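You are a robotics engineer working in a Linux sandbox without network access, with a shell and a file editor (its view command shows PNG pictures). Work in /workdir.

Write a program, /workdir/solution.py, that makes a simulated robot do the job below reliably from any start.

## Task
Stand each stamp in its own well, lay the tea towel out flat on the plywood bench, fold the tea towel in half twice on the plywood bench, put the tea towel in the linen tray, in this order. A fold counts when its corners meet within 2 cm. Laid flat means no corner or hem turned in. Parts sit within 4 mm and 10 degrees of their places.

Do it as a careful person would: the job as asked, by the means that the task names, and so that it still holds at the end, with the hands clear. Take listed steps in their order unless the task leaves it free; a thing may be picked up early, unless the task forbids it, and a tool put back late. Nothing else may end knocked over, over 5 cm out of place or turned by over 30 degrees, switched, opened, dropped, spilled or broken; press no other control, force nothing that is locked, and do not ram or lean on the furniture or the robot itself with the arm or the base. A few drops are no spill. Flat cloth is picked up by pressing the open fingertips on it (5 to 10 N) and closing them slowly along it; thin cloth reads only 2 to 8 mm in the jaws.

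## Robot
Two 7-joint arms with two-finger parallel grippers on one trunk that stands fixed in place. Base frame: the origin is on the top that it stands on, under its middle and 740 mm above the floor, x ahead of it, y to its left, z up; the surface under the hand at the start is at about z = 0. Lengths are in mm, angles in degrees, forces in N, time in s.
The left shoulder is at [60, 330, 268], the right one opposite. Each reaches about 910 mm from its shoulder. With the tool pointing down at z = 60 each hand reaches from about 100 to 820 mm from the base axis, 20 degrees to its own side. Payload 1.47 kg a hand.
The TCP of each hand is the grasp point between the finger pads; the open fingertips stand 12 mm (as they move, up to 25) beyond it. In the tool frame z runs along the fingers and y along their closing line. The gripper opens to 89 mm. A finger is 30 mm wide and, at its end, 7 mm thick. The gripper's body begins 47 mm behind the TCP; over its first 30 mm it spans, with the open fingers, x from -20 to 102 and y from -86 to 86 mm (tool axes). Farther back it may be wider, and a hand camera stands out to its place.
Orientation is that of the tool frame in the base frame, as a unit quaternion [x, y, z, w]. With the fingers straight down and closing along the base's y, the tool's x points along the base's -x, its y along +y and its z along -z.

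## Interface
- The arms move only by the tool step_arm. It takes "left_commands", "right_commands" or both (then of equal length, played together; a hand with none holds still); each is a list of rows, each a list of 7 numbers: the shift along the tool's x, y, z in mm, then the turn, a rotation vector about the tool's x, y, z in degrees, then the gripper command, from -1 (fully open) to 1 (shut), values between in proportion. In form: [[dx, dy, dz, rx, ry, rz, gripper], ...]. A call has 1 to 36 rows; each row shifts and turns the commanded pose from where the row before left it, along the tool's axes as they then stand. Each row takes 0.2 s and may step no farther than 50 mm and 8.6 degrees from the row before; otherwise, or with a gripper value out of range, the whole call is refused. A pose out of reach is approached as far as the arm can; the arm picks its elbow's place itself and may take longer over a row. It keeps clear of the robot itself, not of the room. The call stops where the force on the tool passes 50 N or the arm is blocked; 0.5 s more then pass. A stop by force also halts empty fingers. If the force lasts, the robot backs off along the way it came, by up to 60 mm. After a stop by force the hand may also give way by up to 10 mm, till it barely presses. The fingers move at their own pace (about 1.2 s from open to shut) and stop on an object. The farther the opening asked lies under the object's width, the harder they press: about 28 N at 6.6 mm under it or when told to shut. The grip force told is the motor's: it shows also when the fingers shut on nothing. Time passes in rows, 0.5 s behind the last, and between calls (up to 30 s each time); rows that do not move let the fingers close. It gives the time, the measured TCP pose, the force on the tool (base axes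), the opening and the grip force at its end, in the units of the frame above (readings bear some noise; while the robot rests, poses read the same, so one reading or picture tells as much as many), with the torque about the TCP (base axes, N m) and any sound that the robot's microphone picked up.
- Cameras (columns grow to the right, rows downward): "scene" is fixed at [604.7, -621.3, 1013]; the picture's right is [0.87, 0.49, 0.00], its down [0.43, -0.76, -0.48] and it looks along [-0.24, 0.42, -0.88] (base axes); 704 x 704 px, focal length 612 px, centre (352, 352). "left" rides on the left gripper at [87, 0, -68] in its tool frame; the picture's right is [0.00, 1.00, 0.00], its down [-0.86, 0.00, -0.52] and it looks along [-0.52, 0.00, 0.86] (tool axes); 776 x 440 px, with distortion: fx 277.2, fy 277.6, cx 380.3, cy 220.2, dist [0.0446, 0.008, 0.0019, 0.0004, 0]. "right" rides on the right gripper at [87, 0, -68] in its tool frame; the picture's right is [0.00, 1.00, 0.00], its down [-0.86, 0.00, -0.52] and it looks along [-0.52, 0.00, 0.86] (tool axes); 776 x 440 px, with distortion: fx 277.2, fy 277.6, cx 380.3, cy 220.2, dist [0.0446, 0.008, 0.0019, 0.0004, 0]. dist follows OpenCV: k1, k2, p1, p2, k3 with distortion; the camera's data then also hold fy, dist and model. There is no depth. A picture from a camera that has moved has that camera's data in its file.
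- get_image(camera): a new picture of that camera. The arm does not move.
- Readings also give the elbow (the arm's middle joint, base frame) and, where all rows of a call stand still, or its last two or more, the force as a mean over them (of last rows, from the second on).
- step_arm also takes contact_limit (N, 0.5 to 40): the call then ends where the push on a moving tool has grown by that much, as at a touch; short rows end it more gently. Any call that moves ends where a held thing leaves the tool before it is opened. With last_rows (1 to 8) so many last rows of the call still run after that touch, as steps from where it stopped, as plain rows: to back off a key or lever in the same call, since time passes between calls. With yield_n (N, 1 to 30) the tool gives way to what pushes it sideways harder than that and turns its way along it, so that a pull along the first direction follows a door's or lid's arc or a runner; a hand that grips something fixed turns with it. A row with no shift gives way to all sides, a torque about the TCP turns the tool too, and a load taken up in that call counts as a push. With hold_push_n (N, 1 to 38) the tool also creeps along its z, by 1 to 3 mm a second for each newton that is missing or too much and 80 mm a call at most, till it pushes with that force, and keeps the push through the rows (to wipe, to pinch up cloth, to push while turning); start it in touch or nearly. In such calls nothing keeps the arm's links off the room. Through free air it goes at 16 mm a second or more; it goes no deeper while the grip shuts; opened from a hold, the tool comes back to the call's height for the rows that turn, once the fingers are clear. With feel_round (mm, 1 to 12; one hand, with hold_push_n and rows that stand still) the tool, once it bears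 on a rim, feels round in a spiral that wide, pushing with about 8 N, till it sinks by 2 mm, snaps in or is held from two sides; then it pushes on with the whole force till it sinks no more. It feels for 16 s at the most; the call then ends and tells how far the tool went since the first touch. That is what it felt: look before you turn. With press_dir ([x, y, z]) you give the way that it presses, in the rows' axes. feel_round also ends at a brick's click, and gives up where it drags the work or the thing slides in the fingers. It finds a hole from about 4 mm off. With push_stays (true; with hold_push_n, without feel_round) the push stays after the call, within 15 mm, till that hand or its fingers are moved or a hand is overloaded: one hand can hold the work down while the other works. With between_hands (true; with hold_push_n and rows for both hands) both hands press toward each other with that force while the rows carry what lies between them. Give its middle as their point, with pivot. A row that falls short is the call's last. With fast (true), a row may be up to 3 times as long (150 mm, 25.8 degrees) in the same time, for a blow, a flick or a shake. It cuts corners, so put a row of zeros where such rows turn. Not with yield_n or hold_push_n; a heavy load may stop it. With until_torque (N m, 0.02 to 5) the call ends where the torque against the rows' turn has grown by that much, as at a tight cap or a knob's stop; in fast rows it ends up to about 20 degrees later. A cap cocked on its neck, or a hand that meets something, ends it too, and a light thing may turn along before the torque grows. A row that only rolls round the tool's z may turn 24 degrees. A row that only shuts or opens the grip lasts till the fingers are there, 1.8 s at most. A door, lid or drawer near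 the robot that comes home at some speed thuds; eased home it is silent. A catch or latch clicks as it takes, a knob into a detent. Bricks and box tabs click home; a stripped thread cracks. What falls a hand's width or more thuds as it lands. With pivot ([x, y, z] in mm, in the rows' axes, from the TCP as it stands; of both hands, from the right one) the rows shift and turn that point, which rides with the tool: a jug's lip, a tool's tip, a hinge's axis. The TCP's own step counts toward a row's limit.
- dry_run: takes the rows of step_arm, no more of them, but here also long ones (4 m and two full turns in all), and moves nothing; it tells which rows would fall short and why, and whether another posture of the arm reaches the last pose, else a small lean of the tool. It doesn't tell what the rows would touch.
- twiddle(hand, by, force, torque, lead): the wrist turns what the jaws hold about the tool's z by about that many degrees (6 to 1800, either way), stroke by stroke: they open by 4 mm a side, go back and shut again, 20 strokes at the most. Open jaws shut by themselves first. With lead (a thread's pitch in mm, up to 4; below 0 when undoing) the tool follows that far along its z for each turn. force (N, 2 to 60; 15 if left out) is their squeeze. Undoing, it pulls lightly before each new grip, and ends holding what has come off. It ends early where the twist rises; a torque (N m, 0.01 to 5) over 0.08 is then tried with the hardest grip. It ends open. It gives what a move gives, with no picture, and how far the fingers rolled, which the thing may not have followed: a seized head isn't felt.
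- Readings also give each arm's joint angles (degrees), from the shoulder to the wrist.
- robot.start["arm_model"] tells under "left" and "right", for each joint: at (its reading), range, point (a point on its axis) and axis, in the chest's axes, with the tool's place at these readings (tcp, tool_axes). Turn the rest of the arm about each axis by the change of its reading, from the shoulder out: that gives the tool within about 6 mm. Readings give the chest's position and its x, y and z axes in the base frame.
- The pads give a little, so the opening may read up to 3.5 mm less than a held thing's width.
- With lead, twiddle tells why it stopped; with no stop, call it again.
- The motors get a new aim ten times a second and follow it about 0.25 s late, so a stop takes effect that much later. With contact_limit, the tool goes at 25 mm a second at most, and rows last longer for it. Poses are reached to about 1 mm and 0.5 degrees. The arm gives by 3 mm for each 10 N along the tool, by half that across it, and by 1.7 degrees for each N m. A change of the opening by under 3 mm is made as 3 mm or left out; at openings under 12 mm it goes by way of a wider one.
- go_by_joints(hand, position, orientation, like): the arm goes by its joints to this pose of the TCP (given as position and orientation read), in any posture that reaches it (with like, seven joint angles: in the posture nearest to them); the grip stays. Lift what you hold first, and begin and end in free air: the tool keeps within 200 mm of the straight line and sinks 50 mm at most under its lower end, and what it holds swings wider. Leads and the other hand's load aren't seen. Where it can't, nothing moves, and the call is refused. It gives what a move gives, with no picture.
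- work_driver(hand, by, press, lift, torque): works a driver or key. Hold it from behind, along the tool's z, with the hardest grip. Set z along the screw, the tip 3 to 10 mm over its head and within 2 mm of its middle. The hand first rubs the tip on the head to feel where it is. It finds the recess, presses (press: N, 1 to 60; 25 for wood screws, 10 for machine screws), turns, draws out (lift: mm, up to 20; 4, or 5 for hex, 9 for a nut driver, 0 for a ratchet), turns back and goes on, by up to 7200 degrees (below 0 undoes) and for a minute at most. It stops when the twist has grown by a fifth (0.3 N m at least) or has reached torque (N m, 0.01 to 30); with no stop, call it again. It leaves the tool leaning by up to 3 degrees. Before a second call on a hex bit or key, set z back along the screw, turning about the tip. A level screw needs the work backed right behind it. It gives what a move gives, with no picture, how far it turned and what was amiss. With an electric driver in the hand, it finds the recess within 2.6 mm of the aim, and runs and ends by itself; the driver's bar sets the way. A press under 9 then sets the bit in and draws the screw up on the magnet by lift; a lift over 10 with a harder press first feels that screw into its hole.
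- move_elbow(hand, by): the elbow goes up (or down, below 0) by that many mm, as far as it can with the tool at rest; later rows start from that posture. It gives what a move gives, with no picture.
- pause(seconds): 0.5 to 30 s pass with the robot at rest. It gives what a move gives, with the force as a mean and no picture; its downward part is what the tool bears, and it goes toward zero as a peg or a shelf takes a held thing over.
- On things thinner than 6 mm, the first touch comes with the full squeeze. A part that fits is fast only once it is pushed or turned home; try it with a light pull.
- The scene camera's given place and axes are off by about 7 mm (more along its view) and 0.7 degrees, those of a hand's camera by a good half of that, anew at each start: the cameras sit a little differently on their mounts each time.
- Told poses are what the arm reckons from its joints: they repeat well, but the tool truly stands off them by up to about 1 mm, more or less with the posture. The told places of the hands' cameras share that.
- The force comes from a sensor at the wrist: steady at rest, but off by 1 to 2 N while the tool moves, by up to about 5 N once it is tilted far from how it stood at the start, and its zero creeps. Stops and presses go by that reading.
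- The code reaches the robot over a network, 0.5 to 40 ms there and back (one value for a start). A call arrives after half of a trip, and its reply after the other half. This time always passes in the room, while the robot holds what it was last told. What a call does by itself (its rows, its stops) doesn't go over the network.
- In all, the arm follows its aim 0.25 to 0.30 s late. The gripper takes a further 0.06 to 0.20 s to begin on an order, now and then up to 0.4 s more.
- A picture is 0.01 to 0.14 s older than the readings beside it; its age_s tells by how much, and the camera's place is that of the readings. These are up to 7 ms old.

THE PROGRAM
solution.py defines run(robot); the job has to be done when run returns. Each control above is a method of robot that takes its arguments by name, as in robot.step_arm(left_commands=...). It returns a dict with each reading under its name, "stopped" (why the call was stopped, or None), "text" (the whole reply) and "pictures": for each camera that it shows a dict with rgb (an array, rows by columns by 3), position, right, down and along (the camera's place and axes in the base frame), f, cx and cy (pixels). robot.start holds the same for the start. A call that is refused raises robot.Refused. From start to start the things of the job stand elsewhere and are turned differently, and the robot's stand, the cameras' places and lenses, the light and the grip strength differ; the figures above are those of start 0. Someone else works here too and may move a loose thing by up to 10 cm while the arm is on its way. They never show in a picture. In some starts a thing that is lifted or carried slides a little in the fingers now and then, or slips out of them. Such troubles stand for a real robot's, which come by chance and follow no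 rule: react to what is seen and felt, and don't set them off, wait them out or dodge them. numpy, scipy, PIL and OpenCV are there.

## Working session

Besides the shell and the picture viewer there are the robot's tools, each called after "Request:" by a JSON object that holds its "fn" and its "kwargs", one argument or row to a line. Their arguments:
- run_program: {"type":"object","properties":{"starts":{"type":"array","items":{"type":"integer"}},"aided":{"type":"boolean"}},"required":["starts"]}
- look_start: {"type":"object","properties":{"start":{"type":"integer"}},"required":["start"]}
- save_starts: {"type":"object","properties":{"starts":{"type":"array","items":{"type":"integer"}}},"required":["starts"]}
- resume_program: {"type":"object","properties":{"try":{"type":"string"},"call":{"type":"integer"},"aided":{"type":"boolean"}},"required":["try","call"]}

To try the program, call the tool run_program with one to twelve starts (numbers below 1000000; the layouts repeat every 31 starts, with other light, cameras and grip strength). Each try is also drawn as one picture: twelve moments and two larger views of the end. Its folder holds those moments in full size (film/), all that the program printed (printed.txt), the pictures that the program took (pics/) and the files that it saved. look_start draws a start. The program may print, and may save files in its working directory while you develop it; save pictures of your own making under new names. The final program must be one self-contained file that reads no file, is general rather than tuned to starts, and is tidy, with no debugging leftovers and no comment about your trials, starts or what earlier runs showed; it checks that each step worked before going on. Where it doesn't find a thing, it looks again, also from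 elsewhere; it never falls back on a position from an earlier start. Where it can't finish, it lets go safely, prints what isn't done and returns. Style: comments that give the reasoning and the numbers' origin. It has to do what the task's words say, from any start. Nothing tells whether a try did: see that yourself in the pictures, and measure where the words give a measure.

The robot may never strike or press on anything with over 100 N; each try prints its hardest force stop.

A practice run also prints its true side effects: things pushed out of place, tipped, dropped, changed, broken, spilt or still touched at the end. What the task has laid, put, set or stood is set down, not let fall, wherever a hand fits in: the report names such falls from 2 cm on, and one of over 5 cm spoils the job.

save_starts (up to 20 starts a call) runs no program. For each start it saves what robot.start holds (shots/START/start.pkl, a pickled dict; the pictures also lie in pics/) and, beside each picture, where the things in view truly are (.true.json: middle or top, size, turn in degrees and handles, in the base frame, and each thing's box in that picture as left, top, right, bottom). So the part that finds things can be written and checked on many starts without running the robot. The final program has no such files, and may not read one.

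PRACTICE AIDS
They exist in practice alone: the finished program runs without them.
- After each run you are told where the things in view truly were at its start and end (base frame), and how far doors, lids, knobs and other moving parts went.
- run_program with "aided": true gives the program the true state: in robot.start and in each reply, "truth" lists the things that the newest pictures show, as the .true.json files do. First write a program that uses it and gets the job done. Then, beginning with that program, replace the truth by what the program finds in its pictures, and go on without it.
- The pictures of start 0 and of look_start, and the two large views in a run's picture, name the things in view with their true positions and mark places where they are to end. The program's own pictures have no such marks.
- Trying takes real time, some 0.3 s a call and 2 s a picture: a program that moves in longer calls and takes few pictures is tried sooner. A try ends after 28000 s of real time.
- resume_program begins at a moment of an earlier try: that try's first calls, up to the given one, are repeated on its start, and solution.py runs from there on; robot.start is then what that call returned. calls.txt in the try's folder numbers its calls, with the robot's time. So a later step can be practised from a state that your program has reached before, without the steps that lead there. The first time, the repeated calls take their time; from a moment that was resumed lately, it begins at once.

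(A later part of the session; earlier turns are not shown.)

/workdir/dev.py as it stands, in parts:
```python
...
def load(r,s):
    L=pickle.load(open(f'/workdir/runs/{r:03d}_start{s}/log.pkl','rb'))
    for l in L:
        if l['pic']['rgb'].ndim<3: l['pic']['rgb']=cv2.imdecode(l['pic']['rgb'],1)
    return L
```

```bash
cd /workdir && sed -n 246,286p src/80_job.py; cat src/75_cloth.py
```

```text
        middle = places.mean(0)
        away = square_to(along, middle - seen.places[5 * column + np.flatnonzero(shown[column])].mean(0))
        place, pull = places[(places @ (away + covered * along)).argmax()], 130 * away
        if middle[0] > self.front - 130:  # a towel that doesn't open follows the tugs, and must not go over the edge
            place, pull = places[places[:, 0].argmin()], np.array([-140, self.lane - middle[1]])
        say("EXP tug", I(place - own4()[2, :2]), I(pull), column, smooth.sum(1), first, last)  #DBG
        self.tugs += 1
        end = np.clip(place + pull, [150, self.lane - 170], [self.front - 40, self.board_side - 25])
        hand = LEFT if place[1] > -150 else RIGHT
        yaw = nearest(bearing(pull) + 90, easy_yaw(hand, place), 180)
        self.cloth.take_ridges({hand: place}, {hand: yaw})
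        self.arms.go({hand: [tip_pose(hand, at_height(place + (end - place) * gone, z), yaw, 0)
                             for gone, z in ((0, 30), (0.3, 80), (0.8, 70), (1, 14))]}, 20.0)
        self.cloth.drop_ridges()

    def draw_back(self, seen, fit):
        """Pull a smooth towel that sticks out over the front edge back onto the bench, by its near part."""
        places = fit.places[(fit.places[:, 0] > 225) & (fit.places[:, 0] < max(fit.places[:, 0].min() + 85, 300))]
        if len(places) < 2 or np.ptp(places[:, 1]) < 200:
            return False
        by = np.clip(fit.points(rectangle(*TOWEL))[:, 0].max() - self.front + 22, 18, 80)
        note("EXP draw back", round(by))  #DBG
        self.cloth.slide({LEFT: places[places[:, 1].argmax()], RIGHT: places[places[:, 1].argmin()]},
                         -180, 50.0, 1, [[-by, 0, 0, 0]], seen.shapes)
        return True

    def square_up(self, seen, far, near):
        """Woven cloth keeps a slant that it was once pulled into, and then no fold brings its corners together.
        Drawing out the shorter diagonal takes the slant away. Returns a new sighting, and the far corners."""
        short = None
        for _ in range(2):
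            diagonals = np.array([(far[0], near[1]), (near[0], far[1])])
            lengths = np.linalg.norm(diagonals[:, 0] - diagonals[:, 1], axis=1)
            short = lengths.argmin() if short is None else short
            slant = (lengths[1 - short] - lengths[short]) * np.linalg.norm(TOWEL) / (2 * TOWEL[1])
            c = own4(); d = lambda i, j: np.linalg.norm(c[i] - c[j]); say("EXP slant %.1f true %.1f" % (slant, (d(0, 2) - d(1, 3)) * 0.87), I([d(0, 1), d(2, 3), d(0, 3), d(1, 2)]), I(near_true(self, np.vstack([far, near])) - np.vstack([far, near])), self.arms.now["time"])  #DBG
            if slant < SQUARE or self.squared:
                break
            ends = diagonals[short]
            way = unit(ends[0] - ends[1])
            # The pads stand just inside the corners, or as far in as the hand needs to keep clear of the robot.


# ---------------------------------------------------------------- the hands on cloth

SIDE = {LEFT: 1, RIGHT: -1}
JAWS_OUT = 24.0  # from the bench's edge to the middle of the jaws that take a corner: half a finger and 9 mm
PARKED = {LEFT: pose([400, 220, 300], -240, WIDE), RIGHT: pose([380, -430, 380], -200, WIDE)}


def pair_at(middle, deg, span):
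    return middle + np.outer([0.5, -0.5], span * heading(deg))


def corner_pose(hand, place, z, lean, roll=0.0, tilt=0.0, turn=0.0):
    """A shut hand that leans in from its own side, to hold a corner by its two faces. At roll 0 one finger
    lies above the other; at roll 90 the cloth hangs straight down from them. The tilt swings the hand's
    top ahead, and the turn is about the vertical."""
    yaw = -180 - SIDE[hand] * roll
    axes = (spin([0, 0, turn]) @ spin([0, tilt, 0]) @ spin([-SIDE[hand] * lean, 0, 0])
            @ tool_axes(pose([0, 0, 0], yaw, 0)))
    return pose_of(at_height(place, z) - TIP * axes[:, 2], axes, yaw + turn, 0.0)


def opened(p, opening):
    """A leaning pose at another opening, with the lower fingertip still where it was."""
    axes = tool_axes(p)
    shift = [0, np.sign(axes[2, 1]) * (opening - p[6]) / 2, finger_length(p[6]) - finger_length(opening)]
    return changed(p + [*axes @ shift, 0, 0, 0, 0], opening=opening)


def share_out(pair, end):
    """Which hand takes which of two points, with which yaw, so that they can go on to lie side by side
    round `end`. The cameras face away from each other, unless there is room for one between the hands."""
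    span, options = np.linalg.norm(pair[0] - pair[1]), []
    for left, right in (pair, pair[::-1]):
        points, bar = {LEFT: left, RIGHT: right}, bearing(left - right)
        turn = nearest(90 - bar, 0)
        for inward in (None, LEFT, RIGHT) if span > 215 else (None,):
            cost, yaws = abs(turn) / 60 + max(abs(turn) - 125, 0) + 0.2 * bool(inward), {}
            for hand, point in points.items():
                first, last = easy_yaw(hand, point), easy_yaw(hand, end + [0, SIDE[hand] * span / 2])
                yaws[hand] = nearest(bar + 180 * ((hand == LEFT) != (hand == inward)), (first + last - turn) / 2)
                wrist = max(abs(yaws[hand] - first), abs(yaws[hand] + turn - last))
                lean = tip_pose(hand, at_height(point, 0.0), yaws[hand], 0, level=True)[4]
                cost += max(wrist - 155, 0) + wrist / 200 + abs(lean) / 8
            options.append((cost, points, yaws))
    return min(options, key=lambda option: option[0])[1:]


class Cloth:
    """Three ways to move cloth: slide it under open fingertips, pinch up a ridge of it, or take two corners
    by their faces. Only the last leaves the hems as they are, and it needs them to stick out over an edge."""

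    def __init__(self, arms):
        self.arms, self.yaws, self.bar, self.by_corners = arms, {}, 0.0, False

    def tips(self):
        return np.array([self.arms.tip(hand)[:2] for hand in SIDE])

    def span(self):
        return np.linalg.norm(np.subtract(*self.tips()))

    @staticmethod
    def way_up(hand, start):
        """Poses that lead off the cloth, then up and away from the robot, where the elbows have room."""
        x, y, z = changed(start, back=-TIP)[:3]
        return [changed(start, up=30 * (z < 30))] + [
            tip_pose(hand, np.array([max(x, ahead), y, max(z, height)]), start[3], start[6])
            for ahead, height in ((200, 90), (360, 190))]

    def park(self, hands):
        """Out of the way; one after the other where one stands ahead of the other. A long way to the left would
        take the elbow to the wall, so that is gone by the joints."""
        hands = [hand for hand in hands if np.abs(self.arms.pose(hand) - PARKED[hand])[:6].max() > 10]
        ways = {hand: self.way_up(hand, self.arms.pose(hand)) + [PARKED[hand]] for hand in hands}
        long = [hand for hand in hands if self.arms.wound(hand)
                or hand == LEFT and ((PARKED[hand] - ways[hand][0])[[1, 3]] * [1 / 6, -1]).max() > 65]
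        if len(hands) > 1 and not long and np.subtract(*self.tips())[1] > 180:
            return self.arms.go(ways)
        for hand in sorted(hands, key=lambda one: -ways[one][0][0] - 60 * (one in long)):
            if hand in long:
                self.arms.go({hand: [changed(ways[hand][0], z=max(ways[hand][0][2], 180))] if self.arms.wound(hand)
                             else ways[hand][:-1]})
                self.arms.unwind(hand, PARKED[hand])
                ways[hand] = [PARKED[hand]]
            self.arms.go({hand: ways[hand]})

    def hover(self, grips):
        """Bring the hands to 30 mm above these poses, the one nearer to the robot first."""
        self.park([hand for hand in SIDE if hand not in grips or len(grips) > 1])
        for hand in sorted(grips, key=lambda one: grips[one][0]):
            self.arms.go({hand: self.way_up(hand, grips[hand])[::-1]})
            self.arms.raise_elbow(hand)

    def has_moved(self, hand, marks, layers):
        """Whether most shapes in a hovering hand's view are no longer where they were last seen."""
        shapes = whole_shapes(self.arms.look(hand), layers)
        stayed, near = (len(pairs_of(Sheet([0, 0], 0, 1), marks, shapes, reach)[0]) for reach in (16, 80))
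        tw("hover", marks=marks, layers=layers, mount=self.arms.mount[hand]); note("EXP hover", stayed, near, len(shapes))  #DBG
        return stayed < near / 2 and near > 2

    def press(self, grips, force):
        self.arms.move({hand: [changed(grip, up=2)] for hand, grip in grips.items()}, 6.0, contact_limit=force - 1)
        self.arms.step({hand: [self.arms.pose(hand)] * 4 for hand in grips}, hold_push_n=force)

    def check_hold(self, hands):
        note("EXP hold", [self.arms.width(hand) for hand in hands])  #DBG
        if min(self.arms.width(hand) for hand in hands) < 1.0:  # one layer reads 1.5 mm at the least
            raise Trouble("the fingers didn't get hold of the tea towel")

    # ---- sliding

    def slide(self, points, yaw, opening, layers, legs, marks, force=5):
        """Press on the cloth and slide it, by legs of a shift, a turn about the points' middle and a pull apart.
        Cloth holds to the pads better than to the wood, so 5 N do. Without a yaw each hand takes its easiest."""
        middle = np.mean(list(points.values()), 0)

        def poses(motion):
            return {hand: tip_pose(
                hand, at_height(middle + motion[:2] + turned(point - middle + motion[3] / 2 * unit(point - middle), motion[2]),
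                                layers * LAYER + finger_length(opening) - TIP - 2),
                easy_yaw(hand, point) if yaw is None else yaw + motion[2], opening, level=True) for hand, point in points.items()}

        done = np.zeros(4)
        grips = poses(done)
        self.hover(grips)
        if self.has_moved(next(iter(points)), marks, layers):
            raise Trouble("the tea towel is no longer where it was")
        self.press(grips, force)
        deeper = {hand: self.arms.pose(hand)[2] - grips[hand][2] for hand in points}
        for leg in np.array(legs, float):
            rows = int(np.clip(max(np.linalg.norm(leg[:2]) / 6, abs(leg[2]) / 5, leg[3] / 2), 2, 32))
            stations = [poses(done + leg * min(row / rows, 1)) for row in range(1, rows + 3)]
            ended = self.arms.step({hand: [changed(station[hand], up=deeper[hand]) for station in stations]
                                    for hand in points}, hold_push_n=force)
            if ended:
                raise Trouble(ended)
            done += leg
            for hand in points:
                deeper[hand] = self.arms.pose(hand)[2] - stations[-1][hand][2]
                if leg[2]:
                    self.arms.raise_elbow(hand)
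        self.arms.move({hand: [changed(self.arms.pose(hand), up=32)] for hand in points}, 10.0)

    # ---- by ridges

    def take_ridges(self, points, yaws):
        """Gather 45 mm of cloth into a ridge, pressing with 7 N; that works anywhere on the towel."""
        grips = {hand: tip_pose(hand, at_height(points[hand], 0.0), yaws[hand], 45, level=True) for hand in points}
        self.hover(grips)
        self.press(grips, 7)
        self.yaws, self.bar = dict(yaws), bearing(np.subtract(*self.tips()))
        self.arms.grip({hand: 0.0 for hand in points}, hold_push_n=7)
        self.check_hold(points)

    def lead(self, stations, step=20.0, **options):
        """Lead two ridges through stations of both places and heights. The hands turn with the line between them."""
        paths = {hand: [] for hand in SIDE}
        for places, z in stations:
            turn = nearest(bearing(places[0] - places[1]) - self.bar, 0)
            self.bar += turn
            for hand, tip in zip(SIDE, at_height(places, z)):
                self.yaws[hand] += turn
                paths[hand].append(tip_pose(hand, tip, self.yaws[hand], 0.0))
        if options:
            self.arms.move(paths, step, **options)
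        else:
            self.arms.go(paths, step)

    def drop_ridges(self):
        self.arms.step({hand: [changed(self.arms.pose(hand), opening=opening) for opening in (10, 20, 30, 30, 30)]
                        for hand in self.yaws})
        self.arms.move({hand: [changed(self.arms.pose(hand), up=30)] for hand in self.yaws}, 10.0)
        self.yaws = {}

    # ---- by corners

    def reach_out(self, corners):
        """Hands above and outside two corners. From there the cameras look back at the towel."""
        self.arms.go({hand: [changed(self.arms.pose(hand), z=max(self.arms.pose(hand)[2], 130)),
                             tip_pose(hand, at_height(corner + [-50, 70 * SIDE[hand]], 130.0), -180, 75, [0, 25 * SIDE[hand]])]
                      for hand, corner in zip(SIDE, corners)}, 30.0)

    def take_corners(self, front, sides, bite):
        """The open jaws go down beside two corners that stick out over the bench's edge, then in round them.
        The lower finger, from 46 mm down, scoops up a corner that droops; the upper one shuts on it."""
        def through(x, *stations):
            return {hand: [opened(corner_pose(hand, [x, y + SIDE[hand] * out], z, 55), opening)
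                           for out, z, opening in stations] for hand, y in zip(SIDE, sides)}

        for x in front + JAWS_OUT + np.array([0, 5]):
            self.arms.go(through(x, (20, 45, 75)), 30.0)
            if not self.arms.move(through(x, (20, -46, 75)), 12.0, contact_limit=6):
                break
            say("EXP met", x, self.arms.now["stopped"], self.tips(), self.arms.tip(LEFT)[2])  #DBG
        else:
            raise Trouble("a hand met the bench on its way to a corner")
        self.arms.go(through(x, (-bite, -46, 75)), 8.0)
        self.arms.move(through(x, (-bite, -12, 45), (-bite, -2, 22), (-bite, 0, 12), (-bite, 0, 0)), 4.0)
        self.arms.grip({hand: 0.0 for hand in SIDE})
        self.by_corners = True
        snap(self.arms, "held", "scene"); jaws(self.arms)  #DBG
        self.check_hold(SIDE)

    def carry(self, stations, step, **options):
        """Carry two corners through stations of both places, then the height and angles of corner_pose."""
        rows = np.array([[*np.ravel(places), *rest, 0, 0, 0][:9] for places, *rest in stations], float)
        rows = np.vstack([rows[:1]] + [np.linspace(a, b, int(np.abs(b - a)[5:].sum() / 20) + 2)[1:]
                                       for a, b in zip(rows, rows[1:])])
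        for hand in SIDE:
            self.arms.raise_elbow(hand)
        ended = self.arms.move({hand: [corner_pose(hand, row[2 * i:2 * i + 2], *row[4:]) for row in rows]
                                for i, hand in enumerate(SIDE)}, step, **options)
        if ended and not options:
            raise Trouble(ended)
        self.check_hold(SIDE)

    def drop_corners(self, opening, upright=False):
        """Open, and draw the hands off along their own length, so that nothing is dragged. From a lying hem only
        the upper fingers lift; an upright one tips over between fingers that part evenly."""
        ajar = {hand: changed(self.arms.pose(hand), opening=3) for hand in SIDE}
        self.arms.step({hand: [changed(p, opening=opening)] * 6 if upright else [opened(p, opening)] * 4
                        for hand, p in ajar.items()})
        self.by_corners = False
        self.arms.move({hand: [changed(self.arms.pose(hand), back=44)] for hand in SIDE}, 6.0)
        for hand in SIDE:
            self.arms.raise_elbow(hand)
        ahead = np.clip(370 - self.tips()[:, 0].min(), 0, 80)  # room for the elbows
        self.arms.move({hand: [self.arms.pose(hand) + [ahead, 0, 70, 0, 0, 0, 0]] for hand in SIDE}, 20.0)

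    # ---- after a mishap

    def give_up_hold(self, place):
        """Lower what is still held onto the bench round a place, open, and rise. A towel that hangs by one
        corner is 100 mm longer, so it first goes higher, to clear the front edge."""
        hands = list(SIDE) if self.by_corners else list(self.yaws)
        tips = np.array([self.arms.tip(hand) for hand in hands])
        if place is not None and any(self.arms.width(hand) > 1 for hand in hands) and tips[:, 2].max() > 55:
            top, ends = tips[:, 2].max(), tips[:, :2] - tips[:, :2].mean(0) + place
            top = min(top + 100, 530) if top > 250 else top
            for places, z in ((tips[:, :2], top), (ends + [130, 0], top), (ends + [60, 0], top / 2), (ends, 35)):
                self.arms.move({hand: [corner_pose(hand, point, z, 50, 80, -25 * ramp(z, 250, 450)) if self.by_corners
                                       else tip_pose(hand, at_height(point, z), self.arms.pose(hand)[3], 0.0)]
                                for hand, point in zip(hands, places)}, 20.0)
        if hands:
            self.arms.grip({hand: 40.0 for hand in hands})
        self.yaws, self.by_corners = {}, False
        low = [hand for hand in SIDE if self.arms.tip(hand)[2] < 100]
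        if low:
            self.arms.move({hand: [changed(self.arms.pose(hand), back=44),
                                   changed(self.arms.pose(hand), back=44, up=70)] for hand in low}, 15.0)
```

```bash
cd /workdir && cat src/50_arms.py src/10_geom.py src/00_head.py; cat t1.py; python3 t1.py 039 32 48 53 37 58 51 34 55 43
```

```text
# ---------------------------------------------------------------- the arms

LEFT, RIGHT = "left", "right"
SHOULDER = {LEFT: np.array([60.0, 330.0]), RIGHT: np.array([60.0, -330.0])}
SHOULDER_HEIGHT = 268.0
WRIST, WRIST_OFFSET = 247.0, 76.0  # the wrist's bend lies that far behind the TCP and beside the tool's axis
DOWN = np.diag([-1.0, 1.0, -1.0])  # the tool's axes with the fingers straight down, at yaw 0
WIDE = 89.0                        # the gripper's full opening
TIP = 24.5                         # from the TCP to the ends of nearly shut fingers
CAMERA = np.array([87.0, 0.0, -68.0])  # the hand camera in the tool's axes


class Trouble(Exception):
    """A step didn't go as planned. The caller looks again and tries anew."""


def pose(point, yaw, opening, pitch=0.0, roll=0.0):
    """A hand's pose as seven numbers that can be interpolated. The camera looks along the yaw's
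    heading from behind the fingers; a pitch above 0 leans the hand over with the camera on top."""
    return np.array([*point, yaw, pitch, roll, opening], float)


def tool_axes(p):
    return Rotation.from_euler("ZYX", p[3:6], degrees=True).as_matrix() @ DOWN


def pose_of(position, axes, about_yaw, opening):
    yaw, pitch, roll = Rotation.from_matrix(axes @ DOWN).as_euler("ZYX", degrees=True)
    return pose(position, nearest(yaw, about_yaw), opening, pitch, roll)


def changed(p, z=None, opening=None, up=0.0, back=0.0):
    """A pose at another height or opening, raised, or drawn back along the fingers."""
    p = p.copy()
    p[:3] += np.array([0, 0, up]) - back * tool_axes(p)[:, 2]
    p[2] = p[2] if z is None else z
    p[6] = p[6] if opening is None else opening
    return p


def finger_length(opening):
    """From the TCP to the fingertips, which swing on an arc as they close."""
    return 12 + (TIP - 11.5) * np.sqrt(max(1 - (opening / WIDE) ** 2, 0))


def easy_yaw(hand, point):
    """The yaw at which the wrist is in the middle of its 175 degrees to either side."""
    return bearing(np.asarray(point)[:2] - SHOULDER[hand]) - 180


def tip_pose(hand, tip, yaw, opening, lean=(0.0, 0.0), level=False):
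    """The pose with the fingertips at a point. The hand's top leans by `lean` (degrees toward x and y), and
    by as much more as the arm needs: upper arm and forearm make 649 mm, the elbow folds no tighter than
    to 245 mm, and with a high wrist nearer than 300 mm it would stick out behind, at the wall.
    With `level` the hand only leans so that both fingertips stay equally high."""
    away = tip[:2] - SHOULDER[hand]
    toward = heading(yaw) if level else unit(away) if np.linalg.norm(away) > 450 else heading(0)
    for more in sorted(range(-40, 41), key=abs):
        axes = spin(np.cross([0, 0, 1], [*lean + more * toward, 0])) @ tool_axes(pose([0, 0, 0], yaw, 0))
        wrist = tip - (TIP + WRIST) * axes[:, 2] - [*SHOULDER[hand], SHOULDER_HEIGHT]
        along = wrist @ axes[:, 2]
        stretch = np.hypot(np.sqrt(wrist @ wrist - along ** 2) - WRIST_OFFSET, along)
        if np.hypot(*wrist[:2]) > 245 + 55 * ramp(wrist[2], 0, 180) and stretch < 635:
            break
    return pose_of(tip - TIP * axes[:, 2] + [0, 0, 15 * abs(axes[2, 0])], axes, yaw, opening)


class Arms:
    """Both arms, moved by poses. step_arm counts from the pose last commanded, and its readings
    scatter by 0.3 mm, so that pose is kept here and only drawn a little toward each reading."""

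    def __init__(self, robot):
        self.robot, self.now = robot, robot.start
        self.mount = {hand: np.zeros(6) for hand in SHOULDER}
        self.poses = {hand: self.reading(hand, self.width(hand)) for hand in SHOULDER}

    def width(self, hand):
        return self.now[hand + "_gripper_width"]

    def force(self, hand):
        return np.array(self.now[hand + "_force"], float)

    def pose(self, hand):
        return self.poses[hand].copy()

    def tip(self, hand):
        return changed(self.pose(hand), back=-TIP)[:3]

    def reading(self, hand, opening):
        """The measured pose, with the yaw counted on through full turns as the wrist has it."""
        position = self.now[hand + "_position"]
        wrist = self.now[hand + "_joint angles"][6] * (1 if hand == LEFT else -1)
        axes = Rotation.from_quat(self.now[hand + "_orientation"]).as_matrix()
        return pose_of(position, axes, easy_yaw(hand, position) + wrist, opening)

    def step(self, paths, **options):
        """One call of step_arm. Returns None on arrival, or else why it ended early."""
        self.now = self.robot.step_arm(
            **{hand + "_commands": self.rows(hand, path) for hand, path in paths.items()}, **options)
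        ended, pressing = self.now["stopped"], "hold_push_n" in options
        for hand, path in paths.items():
            off = self.reading(hand, path[-1][6]) - path[-1]
            off[3] = off[3] if abs(off[3]) < 270 else nearest(off[3], 0)
            if not (ended or pressing) and (np.linalg.norm(off[:3]) > 8 or np.abs(off[3:6]).max() > 5):
                ended = "the %s arm fell short" % hand
            self.poses[hand] = path[-1] + off * (1.0 if ended or pressing else 0.25)
        trace(self, paths)  #DBG
        return ended

    def rows(self, hand, poses):
        here = self.pose(hand)
        position, axes, rows = here[:3], tool_axes(here), []
        for p in poses:
            shift = (p[:3] - position) @ axes
            turn = Rotation.from_matrix(axes.T @ tool_axes(p)).as_rotvec(degrees=True)
            shift *= 49.5 / max(49.5, np.linalg.norm(shift))
            turn *= 8.55 / max(8.55, np.linalg.norm(turn))
            rows.append(np.round([*shift, *turn, np.clip(1 - 2 * p[6] / WIDE, -1, 1)], 4).tolist())
            position, axes = position + axes @ shift, axes @ spin(turn)
        return rows

    def between(self, paths, step):
        """Rows of all these hands' poses, up to `step` mm and a row's turn apart."""
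        points = np.array([[self.pose(hand), *path] for hand, path in paths.items()]).swapaxes(0, 1)
        poses = []
        for start, change in zip(points, np.diff(points, axis=0)):
            rows = int(np.ceil(max(1, np.linalg.norm(change[:, :3], axis=1).max() / step,
                                   np.abs(change[:, 3:6]).sum(1).max() / 8.4) - 1e-6))
            poses += [start + change * (row + 1) / rows for row in range(rows)]
        return np.array(poses)

    def move(self, paths, step=45.0, **options):
        """Take one hand or both through lists of poses, at up to `step` mm a row.
        Returns None on arrival, or else why the move ended early."""
        poses = self.between(paths, step)
        for first in range(0, len(poses), 35):
            part = poses[first:first + 35]
            if not options:
                part = np.concatenate([part, part[-1:]])  # a row of rest lets the late arm catch up
            ended = self.step({hand: part[:, i] for i, hand in enumerate(paths)}, **options)
            if ended and not self.now["stopped"]:  # an arm that only lagged gets there with a second call
                note("     short", self.now["text"][:200].replace("\n", " "))  #DBG
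                here = np.array([self.pose(hand) for hand in paths])
                part = part[np.abs(part - here)[..., :6].sum((1, 2)).argmin():]
                ended = self.step({hand: part[:, i] for i, hand in enumerate(paths)}, **options)
            if ended:
                return ended
        return None

    def raise_elbow(self, hand):
        """As the wrist turns, the elbow drifts sideways, toward the walls. At its highest it is back in line."""
        here = self.pose(hand)
        reach = (here[:3] - WRIST * tool_axes(here)[:, 2])[:2] - SHOULDER[hand]
        elbow = self.now[hand + "_elbow"][:2] - SHOULDER[hand]
        aside = turned(elbow, -bearing(reach))[1]
        if abs(aside) > 50 or hand == LEFT and min(aside, elbow[1]) > 18:  # the nearest wall is on the left
            before = self.now[hand + "_elbow"]  #DBG
            self.now = self.robot.move_elbow(hand=hand, by=150)
            note("     elbow", hand, int(aside), before, self.now[hand + "_elbow"], self.reading(hand, here[6]) - here, self.now["time"])  #DBG

    def wound(self, hand):
        """An elbow that has swung round the shoulder leaves the first and third joints turned against each other."""
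        return abs(self.now[hand + "_joint angles"][2]) > 55

    def unwind(self, hand, aim):
        """Go by the joints to an upright pose, in the posture that has the elbow above the shoulder."""
        easy, sign = easy_yaw(hand, aim), 1 if hand == LEFT else -1
        try:
            self.now = self.robot.go_by_joints(
                hand=hand, position=aim[:3].tolist(), orientation=Rotation.from_matrix(tool_axes(aim)).as_quat().tolist(),
                like=[-sign * (easy + 180), -10, 0, 120, 0, 70, sign * (aim[3] - easy)])
        except self.robot.Refused as refusal:
            say("EXP refused", refusal)  #DBG
            return
        self.poses[hand] = self.reading(hand, self.pose(hand)[6])
        note("EXP unwound", hand, self.now[hand + "_joint angles"]); trace(self, [hand])  #DBG

    def go(self, paths, step=45.0):
        """A move through free air, which has to arrive. The elbow drifts by 1 mm for each degree of a turn
        or each 6 mm sideways, so a long move is made in parts."""
        poses = self.between(paths, step)
        swing = np.cumsum((np.abs(np.diff(poses, axis=0, prepend=poses[:1])) * [0, 1 / 6, 0, 1, 0, 0, 0]).max((1, 2)))
        parts = int(swing[-1] // (65 if LEFT in paths else 110)) + 1
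        for part in np.split(poses, np.searchsorted(swing, swing[-1] * np.arange(1, parts) / parts)):
            for i, hand in enumerate(paths):
                if np.abs(part[:, i] - self.pose(hand))[:, :4].max() > 50:
                    self.raise_elbow(hand)
            stopped = self.move({hand: part[:, i] for i, hand in enumerate(paths)}, step)
            if stopped:
                raise Trouble(stopped)

    def grip(self, openings, **options):
        """Move only the fingers; such a row lasts till they are there."""
        self.step({hand: [changed(self.pose(hand), opening=opening)] for hand, opening in openings.items()},
                  **options)

    def travel(self, hand, aim, height):
        """Up to a height that clears everything, across, and down to a pose."""
        here = self.pose(hand)
        self.go({hand: [changed(here, z=max(here[2], height)), changed(aim, z=max(aim[2], height)), aim]})

    def look(self, hand):
        """A picture of the hand's camera, in which the places of its own fingers are known."""
        view = View(self.robot.get_image(camera=hand)["pictures"][hand], self.mount[hand])
        here, half = self.pose(hand), self.width(hand) / 2
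        tip = finger_length(2 * half)
        for side in (-1, 1):
            finger = [[x, side * y, z] for x in (-15, 15) for y, z in
                      ((half, tip), (half + 9, tip), (half, -30), (half + 30, -30))]
            view.cover(here[:3] + finger @ tool_axes(here).T)
        return view


# ---------------------------------------------------------------- geometry

def unit(v):
    v = np.asarray(v, float)
    return v / np.maximum(np.linalg.norm(v, axis=-1, keepdims=True), 1e-9)


def heading(deg):
    return np.array([np.cos(np.radians(deg)), np.sin(np.radians(deg))])


def bearing(v):
    return float(np.degrees(np.arctan2(v[1], v[0])))


def nearest(angle, to, period=360.0):
    """The angle, shifted by whole periods, that lies nearest to another."""
    return to + (angle - to + period / 2) % period - period / 2


def turned(points, deg):
    c, s = heading(deg)
    return np.asarray(points, float) @ np.array([[c, s], [-s, c]])


def square_to(line, side):
    """The direction at a right angle to a line, on the side that a vector points to."""
    normal = turned(unit(line), 90)
    return normal if normal @ side > 0 else -normal


def at_height(points, z):
    points = np.asarray(points, float)
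    return np.concatenate([points, np.broadcast_to(z, points.shape[:-1])[..., None]], -1)


def spin(vector):
    """Rotation matrix of a rotation vector in degrees."""
    return cv2.Rodrigues(np.radians(np.asarray(vector, float)))[0]


def ring(count, rx, ry, first=0.0):
    a = np.radians(first + np.arange(count) * 360.0 / count)
    return np.stack([rx * np.cos(a), ry * np.sin(a)], -1)


def rectangle(length, width):
    return np.array([[1, 1], [-1, 1], [-1, -1], [1, -1]]) * [length / 2, width / 2]


def grown(polygon, by):
    """A convex, counter-clockwise polygon with every side moved outward."""
    side = unit(np.roll(polygon, -1, 0) - polygon)
    after = np.stack([side[:, 1], -side[:, 0]], -1)
    before = np.roll(after, 1, 0)
    return polygon + by * (after + before) / (1 + (after * before).sum(1, keepdims=True))


def along_edges(starts, ends, step):
    """Points about a step apart on straight edges: points, directions, edge numbers."""
    counts = np.maximum(1, np.round(np.linalg.norm(ends - starts, axis=1) / step)).astype(int)
    edge = np.repeat(np.arange(len(counts)), counts)
    share = (np.arange(len(edge)) - (np.cumsum(counts) - counts)[edge] + 0.5) / counts[edge]
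    span = (ends - starts)[edge]
    return starts[edge] + share[:, None] * span, unit(span), edge


def outline(polygon, step):
    return along_edges(polygon, np.roll(polygon, -1, 0), step)[:2]


def box_distance(points, box):
    """Distance from points to a box (middle, yaw, size) seen from above; below 0 inside it."""
    middle, yaw, size = box
    over = np.abs(turned(np.asarray(points)[..., :2] - middle, -yaw)) - np.asarray(size) / 2
    return np.linalg.norm(np.maximum(over, 0), axis=-1) + np.minimum(over.max(-1), 0)


def within(points, polygon, margin=0.0):
    """Which points lie in a convex, counter-clockwise polygon that has grown by `margin`."""
    side = unit(np.roll(polygon, -1, 0) - polygon)
    offset = points[..., None, :] - polygon
    return (offset[..., 0] * side[:, 1] - offset[..., 1] * side[:, 0]).max(-1) < margin


def hull_of(points):
    """Numbers of the points that form their convex hull, counter-clockwise."""
    return cv2.convexHull(np.float32(points), returnPoints=False).ravel()


def crossing(origins, directions):
    """The point nearest to several rays."""
    flat = [np.eye(3) - np.outer(d, d) for d in directions]
    return np.linalg.lstsq(np.concatenate(flat), np.concatenate([f @ o for f, o in zip(flat, origins)]),
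                           rcond=None)[0]


def solve(residuals, start, rounds=3):
    """Gauss-Newton on a few parameters that are all of the order of mm and degrees."""
    x = np.array(start, float)
    for _ in range(rounds):
        r = residuals(x)
        jacobian = np.stack([(residuals(x + 0.01 * e) - r) / 0.01 for e in np.eye(len(x))], 1)
        x -= np.linalg.solve(jacobian.T @ jacobian + 1e-4 * np.eye(len(x)), jacobian.T @ r)
    return x
import cv2
import numpy as np
from scipy.spatial.transform import Rotation
from scipy.stats import theilslopes
from r3 import *
from s1 import tipof
r=int(sys.argv[1])
for s in map(int,sys.argv[2:]):
    L=load(r,s);tags=[l.get('tag') for l in L]
    if tags.count('folded')<2: continue
    f=tags.index('folded');f2=tags.index('folded',f+1)
    held=[i for i in range(f,f2) if tags[i]=='held'][-1];ck=[i for i in range(f,f2) if tags[i]=='check'];ap=ck[-1]-1
    ta,tf=T_(L[ap]),T_(L[f2])
    low=np.argsort(ta[:,2])[:2];low=low[np.argsort(tf[low,2])];hi=np.array([ {0:3,3:0,1:2,2:1}[i] for i in low[::-1]])
    ax=L[ck[-1]]['axes'];M=np.eye(3);M[:2,:2]=ax
    print(s)
    for i in [held]+ck+[j for j in range(f,f2) if tags[j]=='taut']+[f2]:
        t=T_(L[i]);tip,R=tipof(L[i]['now'],'left');o=t[low].mean(0)*[1,1,0];n=L[i]['now']
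        print('  ',tags[i],'jaws',I((t[hi]-tip)@R),'tip',I(M@(tip-o)),'ly',I((t[low]-o)@M.T),'held',I((t[hi]-o)@M.T),'top',L[i]['truth']['tea towel']['top_z'],'w',n['left_gripper_width'],n['right_gripper_width'],'F',I(n['left_force']),I(n['right_force']))
32
   held jaws [[-3,0,-23],[-1,-1,-26]] tip [-288,-101,0] ly [[-1,-3,1],[1,3,3]] held [[-289,-82,13],[-291,-80,14]] top 18.0 w 2.8 2.8 F [1,-3,1] [1,2,3]
   check jaws [[-5,2,-23],[0,1,-25]] tip [-28,-35,33] ly [[-1,-3,1],[1,3,3]] held [[-31,-16,46],[-31,-18,51]] top 51.0 w 2.3 2.3 F [2,-12,0] [0,12,1]
   check jaws [[-4,1,-22],[0,1,-25]] tip [-25,-31,34] ly [[-3,-3,1],[3,3,3]] held [[-29,-12,46],[-28,-13,51]] top 51.0 w 2.3 2.3 F [4,-13,0] [-2,13,1]
   taut jaws [[-4,2,-24],[0,0,-25]] tip [-19,-31,30] ly [[-3,-3,1],[3,3,3]] held [[-23,-11,44],[-22,-13,48]] top 48.0 w 2.3 2.3 F [5,-14,0] [-2,14,1]
   folded jaws [[-65,45,100],[-66,44,98]] tip [-27,6,130] ly [[-2,-3,1],[2,3,3]] held [[3,-6,7],[2,-4,8]] top 23.0 w 69.7 69.9 F [1,0,0] [0,0,1]
48
   held jaws [[-1,1,-23],[-2,0,-26]] tip [-308,-19,2] ly [[0,-1,1],[0,1,2]] held [[-307,0,16],[-306,3,17]] top 23.0 w 2.9 2.4 F [-1,-3,2] [0,2,1]
   check jaws [[-3,1,-23],[-2,0,-25]] tip [-23,-28,33] ly [[0,-2,1],[0,2,2]] held [[-22,-10,47],[-23,-9,49]] top 49.0 w 2.9 2.4 F [-1,-12,-1] [1,12,1]
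   taut jaws [[-2,1,-23],[-2,0,-26]] tip [-18,-29,29] ly [[0,-1,1],[0,1,2]] held [[-18,-11,44],[-19,-9,46]] top 46.0 w 2.9 2.4 F [0,-13,-1] [0,13,1]
   folded jaws [[-70,46,97],[-64,40,90]] tip [-20,11,128] ly [[0,-1,1],[0,1,3]] held [[8,0,4],[3,0,14]] top 28.0 w 69.1 70.1 F [-1,1,-1] [1,-1,0]
53
   held jaws [[-9,-1,-27],[-8,-1,-23]] tip [-315,-3,2] ly [[1,5,1],[-1,-5,6]] held [[-305,19,17],[-306,16,14]] top 19.0 w 2.4 2.4 F [0,-2,2] [0,2,1]
   check jaws [[-13,0,-29],[-7,-1,-23]] tip [-25,-25,33] ly [[1,5,1],[-1,-5,6]] held [[-27,4,44],[-27,-4,44]] top 44.0 w 2.4 2.4 F [-1,-14,0] [0,13,0]
   taut jaws [[-13,0,-29],[-7,-1,-23]] tip [-25,-25,30] ly [[1,4,1],[-1,-4,5]] held [[-27,5,41],[-27,-4,41]] top 41.0 w 2.4 2.4 F [-2,-15,0] [1,14,0]
   folded jaws [[-69,56,97],[-63,41,94]] tip [-24,15,129] ly [[1,4,1],[-1,-4,3]] held [[13,3,3],[-1,-1,12]] top 27.0 w 70.4 70.0 F [0,0,0] [0,-1,0]
37
   held jaws [[-7,1,-31],[-8,0,-21]] tip [-309,8,0] ly [[0,3,1],[0,-3,5]] held [[-301,33,19],[-301,25,12]] top 19.0 w 2.4 2.4 F [0,-3,0] [0,4,2]
   check jaws [[-9,0,-32],[-6,-1,-20]] tip [-26,-27,34] ly [[0,3,1],[0,-3,4]] held [[-26,3,50],[-27,-8,44]] top 50.0 w 2.4 2.4 F [-1,-14,0] [0,15,0]
   check jaws [[-10,0,-32],[-7,-1,-20]] tip [-28,-26,34] ly [[0,3,1],[0,-3,4]] held [[-29,4,49],[-30,-7,43]] top 49.0 w 2.4 2.4 F [-1,-16,0] [1,17,0]
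   taut jaws [[-10,0,-32],[-7,-1,-20]] tip [-24,-25,31] ly [[0,3,1],[0,-3,4]] held [[-25,5,46],[-25,-6,40]] top 46.0 w 2.4 2.4 F [-2,-18,0] [2,18,0]
   folded jaws [[-58,137,90],[-54,121,91]] tip [-101,13,130] ly [[0,3,1],[0,-3,3]] held [[17,5,3],[2,-1,8]] top 20.0 w 70.1 70.1 F [0,0,0] [0,0,0]
58
   held jaws [[-7,0,-27],[-5,-1,-24]] tip [-269,-163,1] ly [[0,-6,1],[0,6,5]] held [[-272,-139,17],[-273,-142,14]] top 19.0 w 2.4 3.3 F [1,-3,2] [1,3,2]
   check jaws [[-9,1,-27],[-4,0,-24]] tip [-31,-36,31] ly [[-1,-6,1],[1,6,5]] held [[-43,-14,44],[-40,-19,45]] top 46.0 w 2.4 2.7 F [0,-9,1] [0,10,0]
   check jaws [[-9,1,-27],[-3,1,-24]] tip [-26,-29,32] ly [[-2,-6,1],[2,6,5]] held [[-37,-6,45],[-34,-11,47]] top 47.0 w 2.4 2.7 F [2,-8,1] [-2,8,0]
   check jaws [[-9,1,-27],[-3,0,-24]] tip [-27,-25,32] ly [[-3,-5,1],[3,5,5]] held [[-38,-2,45],[-35,-7,47]] top 47.0 w 2.4 2.7 F [3,-7,0] [-3,8,0]
   taut jaws [[-8,2,-27],[-4,0,-24]] tip [-25,-25,30] ly [[-4,-5,1],[4,5,4]] held [[-36,-2,43],[-33,-8,44]] top 44.0 w 2.4 3.3 F [4,-7,0] [-4,8,0]
   folded jaws [[-63,61,95],[-62,57,96]] tip [-53,-1,130] ly [[-4,-5,1],[4,5,4]] held [[-7,5,9],[-10,2,10]] top 21.0 w 69.6 69.9 F [0,0,0] [0,1,0]
51
   held jaws [[-7,0,-31],[-3,0,-15]] tip [-306,58,2] ly [[-2,3,1],[2,-3,3]] held [[-293,81,19],[-300,69,10]] top 19.0 w 2.5 2.9 F [1,-3,2] [1,3,2]
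   check jaws [[-12,0,-31],[-2,0,-15]] tip [-25,-20,33] ly [[-1,3,1],[1,-3,3]] held [[-23,11,46],[-23,-7,42]] top 47.0 w 2.5 2.5 F [0,-13,0] [1,13,0]
   check jaws [[-15,0,-31],[-2,0,-15]] tip [-35,-18,33] ly [[-1,3,1],[1,-3,4]] held [[-32,14,44],[-33,-6,42]] top 49.0 w 2.5 2.5 F [-1,-13,0] [2,13,0]
   check jaws [[-15,1,-30],[-2,0,-14]] tip [-45,-18,33] ly [[-1,3,1],[1,-3,4]] held [[-42,14,43],[-43,-6,41]] top 49.0 w 2.5 2.5 F [-2,-14,0] [3,13,0]
   taut jaws [[-16,1,-30],[-3,0,-15]] tip [-44,-18,30] ly [[0,3,1],[0,-3,4]] held [[-41,15,40],[-43,-5,38]] top 45.0 w 2.5 2.5 F [-3,-14,0] [4,14,0]
   folded jaws [[-80,5,91],[-64,-23,99]] tip [-39,14,130] ly [[0,3,1],[0,-3,4]] held [[-54,8,9],[-82,-7,20]] top 34.0 w 69.9 69.9 F [0,0,0] [0,0,0]
34
   held jaws [[-2,1,-29],[1,0,-16]] tip [-305,27,2] ly [[0,2,1],[0,-2,4]] held [[-300,49,19],[-304,40,11]] top 19.0 w 2.5 2.5 F [1,-4,1] [1,4,3]
   check jaws [[-3,0,-29],[3,-1,-15]] tip [-29,-25,35] ly [[1,3,1],[-1,-3,4]] held [[-27,-2,53],[-28,-16,47]] top 53.0 w 2.5 2.5 F [-1,-14,0] [1,14,0]
   check jaws [[-2,0,-30],[3,0,-16]] tip [-40,-24,34] ly [[1,3,1],[-1,-3,4]] held [[-38,-2,53],[-39,-15,47]] top 53.0 w 2.5 2.5 F [-2,-16,0] [2,16,0]
   check jaws [[-2,0,-29],[3,0,-15]] tip [-49,-25,34] ly [[1,2,1],[-1,-2,4]] held [[-47,-3,53],[-48,-16,47]] top 53.0 w 2.5 2.5 F [-2,-17,0] [2,17,0]
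   taut jaws [[-2,0,-29],[3,0,-16]] tip [-42,-26,31] ly [[1,3,1],[-1,-3,4]] held [[-39,-3,50],[-40,-16,44]] top 50.0 w 2.5 2.5 F [-3,-19,0] [3,18,0]
   folded jaws [[-72,50,88],[-68,14,105]] tip [-74,13,131] ly [[1,3,1],[-1,-3,3]] held [[-44,3,11],[-80,-13,8]] top 40.0 w 70.0 70.0 F [0,-1,0] [0,0,0]
55
   held jaws [[-11,0,-29],[-10,-1,-31]] tip [-310,-33,0] ly [[0,-1,1],[0,1,2]] held [[-300,-9,17],[-301,-7,17]] top 21.0 w 2.4 2.4 F [1,-1,0] [2,4,2]
   check jaws [[-13,1,-29],[-11,0,-31]] tip [-28,-29,34] ly [[0,-2,1],[0,2,2]] held [[-33,0,45],[-34,0,48]] top 48.0 w 2.4 2.4 F [1,-10,0] [0,12,1]
   check jaws [[-13,0,-29],[-12,0,-30]] tip [-40,-28,34] ly [[0,-2,1],[0,2,2]] held [[-45,2,45],[-45,2,47]] top 47.0 w 2.4 2.4 F [1,-11,0] [1,13,1]
   taut jaws [[-14,1,-29],[-11,-1,-30]] tip [-33,-28,30] ly [[0,-2,1],[0,2,2]] held [[-38,2,41],[-39,1,44]] top 44.0 w 2.4 2.4 F [2,-11,0] [0,14,1]
   folded jaws [[-68,10,86],[-75,-2,87]] tip [-37,11,130] ly [[0,-2,1],[0,2,2]] held [[-43,0,20],[-56,2,17]] top 38.0 w 70.4 70.4 F [1,2,0] [0,0,1]
43
   held jaws [[-3,0,-25],[0,0,-26]] tip [-303,-32,3] ly [[-1,-3,1],[1,3,3]] held [[-301,-12,17],[-304,-11,17]] top 19.0 w 2.9 2.4 F [-1,-4,3] [0,3,1]
   check jaws [[-5,1,-25],[1,-1,-25]] tip [-27,-31,34] ly [[-2,-3,1],[2,3,3]] held [[-28,-9,47],[-28,-13,52]] top 52.0 w 2.4 2.4 F [-1,-17,1] [-1,16,0]
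   check jaws [[-5,0,-25],[1,0,-25]] tip [-36,-30,34] ly [[-2,-3,1],[2,3,3]] held [[-38,-9,48],[-37,-13,53]] top 53.0 w 2.9 2.4 F [0,-19,0] [-1,18,1]
   check jaws [[-5,0,-24],[2,0,-25]] tip [-45,-29,34] ly [[-2,-3,1],[2,3,3]] held [[-47,-8,48],[-46,-12,53]] top 53.0 w 2.9 2.4 F [0,-20,1] [-1,20,1]
   taut jaws [[-5,1,-25],[1,-1,-25]] tip [-45,-27,32] ly [[-3,-4,1],[3,4,3]] held [[-46,-6,45],[-46,-10,50]] top 50.0 w 2.9 2.4 F [0,-22,1] [-1,21,1]
   folded jaws [[-48,151,97],[-51,127,91]] tip [-126,2,132] ly [[-2,-3,1],[2,3,3]] held [[9,-5,4],[-15,-3,10]] top 30.0 w 69.5 70.4 F [-1,-1,0] [0,0,0]
```

```bash
cd /workdir && sed -n 230,246p src/80_job.py; grep -n "FLAT" src/*.py | head; cat f5.py | head -120; grep -n "short" runs/039_start58/notes.txt | head -5
```

```text
        tucked = TOWEL[0] / 2 - from_middle - 17 - 2 * np.array([seen.reach(end, -inward) for end in ends])
        shifts = np.where(tucked < 13, np.maximum(tucked + 26, 8), np.clip(tucked - 40, 0, 8))
        c = own4()[:, :2]; say("EXP tucked", I(tucked), I(shifts), "true", I([(c[np.linalg.norm(c - e - 30 * inward, axis=1).argmin()] - e) @ inward for e in ends]))  #DBG
        return ends + np.outer(shifts, inward) + np.outer([8, -8], along), TOWEL[0] / 2 + from_middle - shifts.mean() + 4, inward

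    def tug(self, seen):
        """Open the pleats that cover one end of the best column, by drawing the corner opposite it further away."""
        places, shown = seen.places.reshape(7, 5, 2), seen.shares.reshape(7, 5) > 0.5
        smooth = shown[:, 1:] & shown[:, :-1] & (np.abs(np.linalg.norm(np.diff(places, axis=1), axis=-1) - PITCH) < 8)
        column = np.argmax(smooth.sum(1) + [0, 0.9, 0, -1, 0, 0.9, 0] - 9 * (shown.sum(1) < 2))
        along = unit(np.subtract(*places[column, shown[column]][[-1, 0]]))
        # How far the two outer rows go on from there without a gap.
        onward = shown[column:] if column < 4 else shown[column::-1]
        first, last = np.cumprod(onward[:, [0, 4]], axis=0).sum(0)
        covered = (1 if last <= first else -1) * (-1) ** (self.tugs // 2)
        places = seen.shapes[(seen.shapes[:, 3] > 0.3) & (box_distance(seen.shapes[:, :2], seen.box) < 10), :2]
        middle = places.mean(0)
src/70_towel.py:17:FLAT = 15.0  # what a margin may fall short by: hems wave by 7 mm, and one that is turned in takes 20 or more
src/70_towel.py:309:        if max(self.lack(column, row) for row in (0, 4)) > FLAT:
src/80_job.py:298:        limit = FLAT - 4  # a corner that only begins to curl gets one more turn
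src/80_job.py:312:                limit = FLAT if fault <= FLAT else limit
from fake import *
import traceback
V='-p' in sys.argv
G['say']=G['note']=(print if V else lambda *a:None)
W={};X['order']=[0,1,2,3];G['first_shift']=lambda *a:a[-1]
def shapes_of(sheet,marks): return np.column_stack([sheet.point(marks[:,:2]),marks[:,2],np.ones(len(marks))*1.1])
class Seen:
    def __init__(s):
        s.shapes=W['shapes'].copy();s.places=s.shapes[:,:2];s.known=np.ones(len(s.places),bool);s.shares=s.shapes[:,3];c=W['out'];s.overhangs=c[:,0].max()>W['F']-8
        m,_,y=cv2.minAreaRect(np.float32(c));y=nearest(y,0,90);s.box=np.array(m),y,np.ptp(turned(c,-y),axis=0)
    def box_end(s,a): c=W['out'];c=c[np.argsort(-a*c[:,0])[:2]];return c[np.argsort(-c[:,1])]
    def hem(s,col): return s.box_end(1 if s.places[5*col,0]>s.places[17,0] else -1)
    def flatness(s): W['n']+=1;return 99 if W['n']<3 else 3
def put(sheet,marks,low,high): W['shapes']=shapes_of(sheet,marks);W['out']=sheet.point(np.array([low,[low[0],high[1]],high,[high[0],low[1]]],float))
sl=Cloth.slide
def slide(s,points,yaw,opening,layers,legs,marks,force=5):
    X['name']='slide%d'%layers;sl(s,points,yaw,opening,layers,legs,marks,force);m=np.mean(list(points.values()),0);d=np.sum(legs,0)
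    W['shapes'][:,:2]=m+d[:2]+turned(W['shapes'][:,:2]-m,d[2]);W['out']=m+d[:2]+turned(W['out']-m,d[2])
Cloth.slide=slide
TowelJob.look=lambda s,ahead=390.,layers=1:(s.look_down(LEFT,np.array([ahead,s.lane]),-270,480 if layers==1 else 430),Seen())[1]
def ft(s): s.look_down(RIGHT,W['tray'][0],-90);s.tray=(W['tray'][0]+s.tray_shift,*W['tray'][1:])
TowelJob.find_tray=ft
A.look=lambda s,h:None;A.force=lambda s,h:np.zeros(3)
G['whole_shapes']=lambda v,l:W['shapes'];G['snap']=lambda a,tag,c:tw_(tag);G['picture']=G['jaws']=G['order']=G['report']=lambda *a:None
Pattern.measure_fold=lambda s,a,b:None;G['pair_error']=lambda p:[0]
lo=TowelJob.form_fold
Seen.corner=lambda s,g,u,v:g
G['hem_slide']=lambda *a:0.0
def lay(s,layers,guess,lying,held):
    X['name']='lay%d'%layers;P=s.pattern;g=Sheet(guess.middle+[5,12],guess.yaw+2,guess.face);top=sheet_through(held[0],g.point(lying[0]),1)
    W['shapes']=np.vstack([shapes_of(g,lying[1]),shapes_of(top,held[1])]);r=lo(s,layers,guess,lying,held)
    if layers==1: put(top,P.part((1,3),(-2,2)),[0,-154],[219,154])
    else: put(top,P.part((-3,-1),(-2,-1)),[-219,-154],[0,0])
    X['name']='after%d'%layers
    return r
TowelJob.form_fold=lay
def tw_(tag,**k):
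    if tag=='low': X['name']='low';put(Sheet([W['F']+15-219,W['T'].lane],2,-1),PRINT,-TOWEL/2,TOWEL/2)
    if tag=='held': X['name']='held'
    if tag=='overtray': X['name']='tray'
G['tw']=tw_
TowelJob.check_tray=lambda s:s.look_down(RIGHT,s.tray[0],-90,400);G['spot_tray']=lambda v,a,b:((a,0,TRAY_SIZE),.6)
sq=TowelJob.square_up
def squ(s,seen,far,near):
    X['name']='square';d=np.array([0,25]);r=sq(s,seen,far+d/2,near-d/2);X['name']='aftersq';return r
TowelJob.square_up=squ
st=A.step
def step(s,paths,**o):
    st(s,paths,**o)
    for h in paths: E.append(s.k[h].elbow*[1,SIDE[h],1]);(E[-1][0]<-70) and print('   low elbow',X['name'],h,I(E[-1]),I(s.pose(h)))
A.step=step
for s in (range(31) if sys.argv[1]=='all' else map(int,sys.argv[1].split(','))):
    E=[];t=truth(s);b=np.array(t['stamp board']['centre'][:2]);a=A();tr=t['linen tray'];X['name']='start'
    T=TowelJob(Cloth(a),[(b,0.0,BOARD_SIZE),(b-[70,0],0.0,HOLDER_SIZE)]);W.update(T=T,n=0,F=b[0]+199,tray=(np.array((tr.get('top') or tr['centre'])[:2]),nearest(tr['yaw']+90,0,180),TRAY_SIZE));T.front=W['F']
    put(Sheet([W['F']-25-219,-70],6,1),PRINT,-TOWEL/2,TOWEL/2);X['rounds']=1
    print('start',s);r=T.run();T.cloth.park(SIDE);print('   ',r,'lane',int(T.lane),'shift',I(T.tray_shift),'rows',a.rowsn,'elbow x min',int(np.min(E,0)[0]),'y max',int(np.max(E,0)[1]),'wall',b[1]+355)
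383:     short time: 540.1 left_position: [400.4, 219.7, 299.1] left_orientation: [0.866, -0.501, 0.002, -0.001] left_force: [0.0, 0.3, 0.4] left_torque: [-0.05, 0.02, 0.01] left_gripper_width: 87.9 left_gripper_for
385:TROUBLE 2 the right arm fell short 541.1
395:     short time: 554.8 left_position: [399.7, 219.6, 299.1] left_orientation: [0.865, -0.502, 0.002, 0.001] left_force: [0.0, 0.1, 0.2] left_torque: [-0.01, 0.0, 0.01] left_gripper_width: 87.9 left_gripper_force
397:TROUBLE 2 the right arm fell short 555.8
406:     short time: 568.5 left_position: [400.5, 220.6, 299.9] left_orientation: [0.866, -0.501, 0.0, 0.002] left_force: [0.1, 0.2, 0.0] left_torque: [-0.02, 0.03, 0.0] left_gripper_width: 87.9 left_gripper_force: 
```

```bash
cd /workdir && ls shots | head -50 | tr '\n' ' '; python3 - <<'E'
import json,glob,numpy as np
for s in range(31):
    fs=glob.glob(f'shots/{s}/**/*scene*.true.json',recursive=True)
    if not fs: print(s,'none'); continue
    T=json.load(open(fs[0]))
    T=T if isinstance(T,list) else T.get('things',T)
    d={t['name']:t for t in T}
    if s==0: print(list(d))
    st=[(round(t['centre'][0]),round(t['centre'][1])) for n,t in d.items() if n.endswith('stamp')]
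    b=[t for n,t in d.items() if 'board' in n]
    print(s,len(st),'min y',min(y for x,y in st),[p for p in st if p[1]<150], b and (b[0].get('centre') or b[0].get('top')))
E
```

```text
0 1 10 11 12 13 14 15 16 17 18 19 2 20 21 22 23 24 25 26 27 28 29 3 30 31 32 33 34 35 36 37 38 39 4 49 5 53 57 6 61 7 8 9 ['round stamp', 'square stamp', 'triangle stamp', 'hexagon stamp', 'oblong stamp', 'oval stamp', 'diamond stamp', 'pentagon stamp', 'tea towel', 'plywood bench', 'linen tray', 'stamp board', 'stamp holder']
0 8 min y 161 [] [406.0, 305.0, 5.0]
1 8 min y 205 [] [456.0, 355.0, 5.0]
2 8 min y 145 [(541, 145)] [406.0, 305.0, 5.0]
3 8 min y 60 [(479, 121), (531, 115), (461, 60)] [406.0, 205.0, 5.0]
4 8 min y 145 [(491, 145)] [456.0, 255.0, 5.0]
5 8 min y 209 [] [406.0, 305.0, 5.0]
6 8 min y 74 [(508, 74), (449, 109)] [356.0, 255.0, 5.0]
7 8 min y 57 [(515, 110), (581, 115), (511, 57)] [456.0, 205.0, 5.0]
8 8 min y 64 [(464, 81), (576, 64)] [456.0, 255.0, 5.0]
9 8 min y 70 [(554, 70)] [456.0, 255.0, 5.0]
10 8 min y 51 [(540, 56), (441, 51), (433, 107)] [406.0, 205.0, 5.0]
11 8 min y 62 [(523, 62)] [456.0, 255.0, 5.0]
12 8 min y 95 [(393, 95), (496, 95)] [356.0, 255.0, 5.0]
13 8 min y 113 [(583, 113)] [456.0, 255.0, 5.0]
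14 8 min y 145 [(469, 145)] [456.0, 305.0, 5.0]
15 8 min y 83 [(553, 83)] [456.0, 255.0, 5.0]
16 8 min y 108 [(585, 133), (528, 108)] [456.0, 255.0, 5.0]
17 8 min y 44 [(580, 96), (523, 44), (522, 111)] [456.0, 205.0, 5.0]
18 8 min y 199 [] [356.0, 355.0, 5.0]
19 8 min y 129 [(505, 129), (527, 147)] [406.0, 305.0, 5.0]
20 8 min y 109 [(492, 109)] [456.0, 255.0, 5.0]
21 8 min y 107 [(556, 107), (499, 140)] [456.0, 255.0, 5.0]
22 8 min y 200 [] [456.0, 355.0, 5.0]
23 8 min y 51 [(531, 115), (534, 51), (424, 58)] [406.0, 205.0, 5.0]
24 8 min y 72 [(549, 72)] [456.0, 255.0, 5.0]
25 8 min y 50 [(531, 115), (433, 130), (482, 50)] [406.0, 205.0, 5.0]
26 8 min y 151 [] [406.0, 305.0, 5.0]
27 8 min y 169 [] [456.0, 355.0, 5.0]
28 8 min y 95 [(464, 110), (537, 95)] [406.0, 255.0, 5.0]
29 8 min y 125 [(422, 125)] [406.0, 305.0, 5.0]
30 8 min y 115 [(546, 115)] [456.0, 305.0, 5.0]
```

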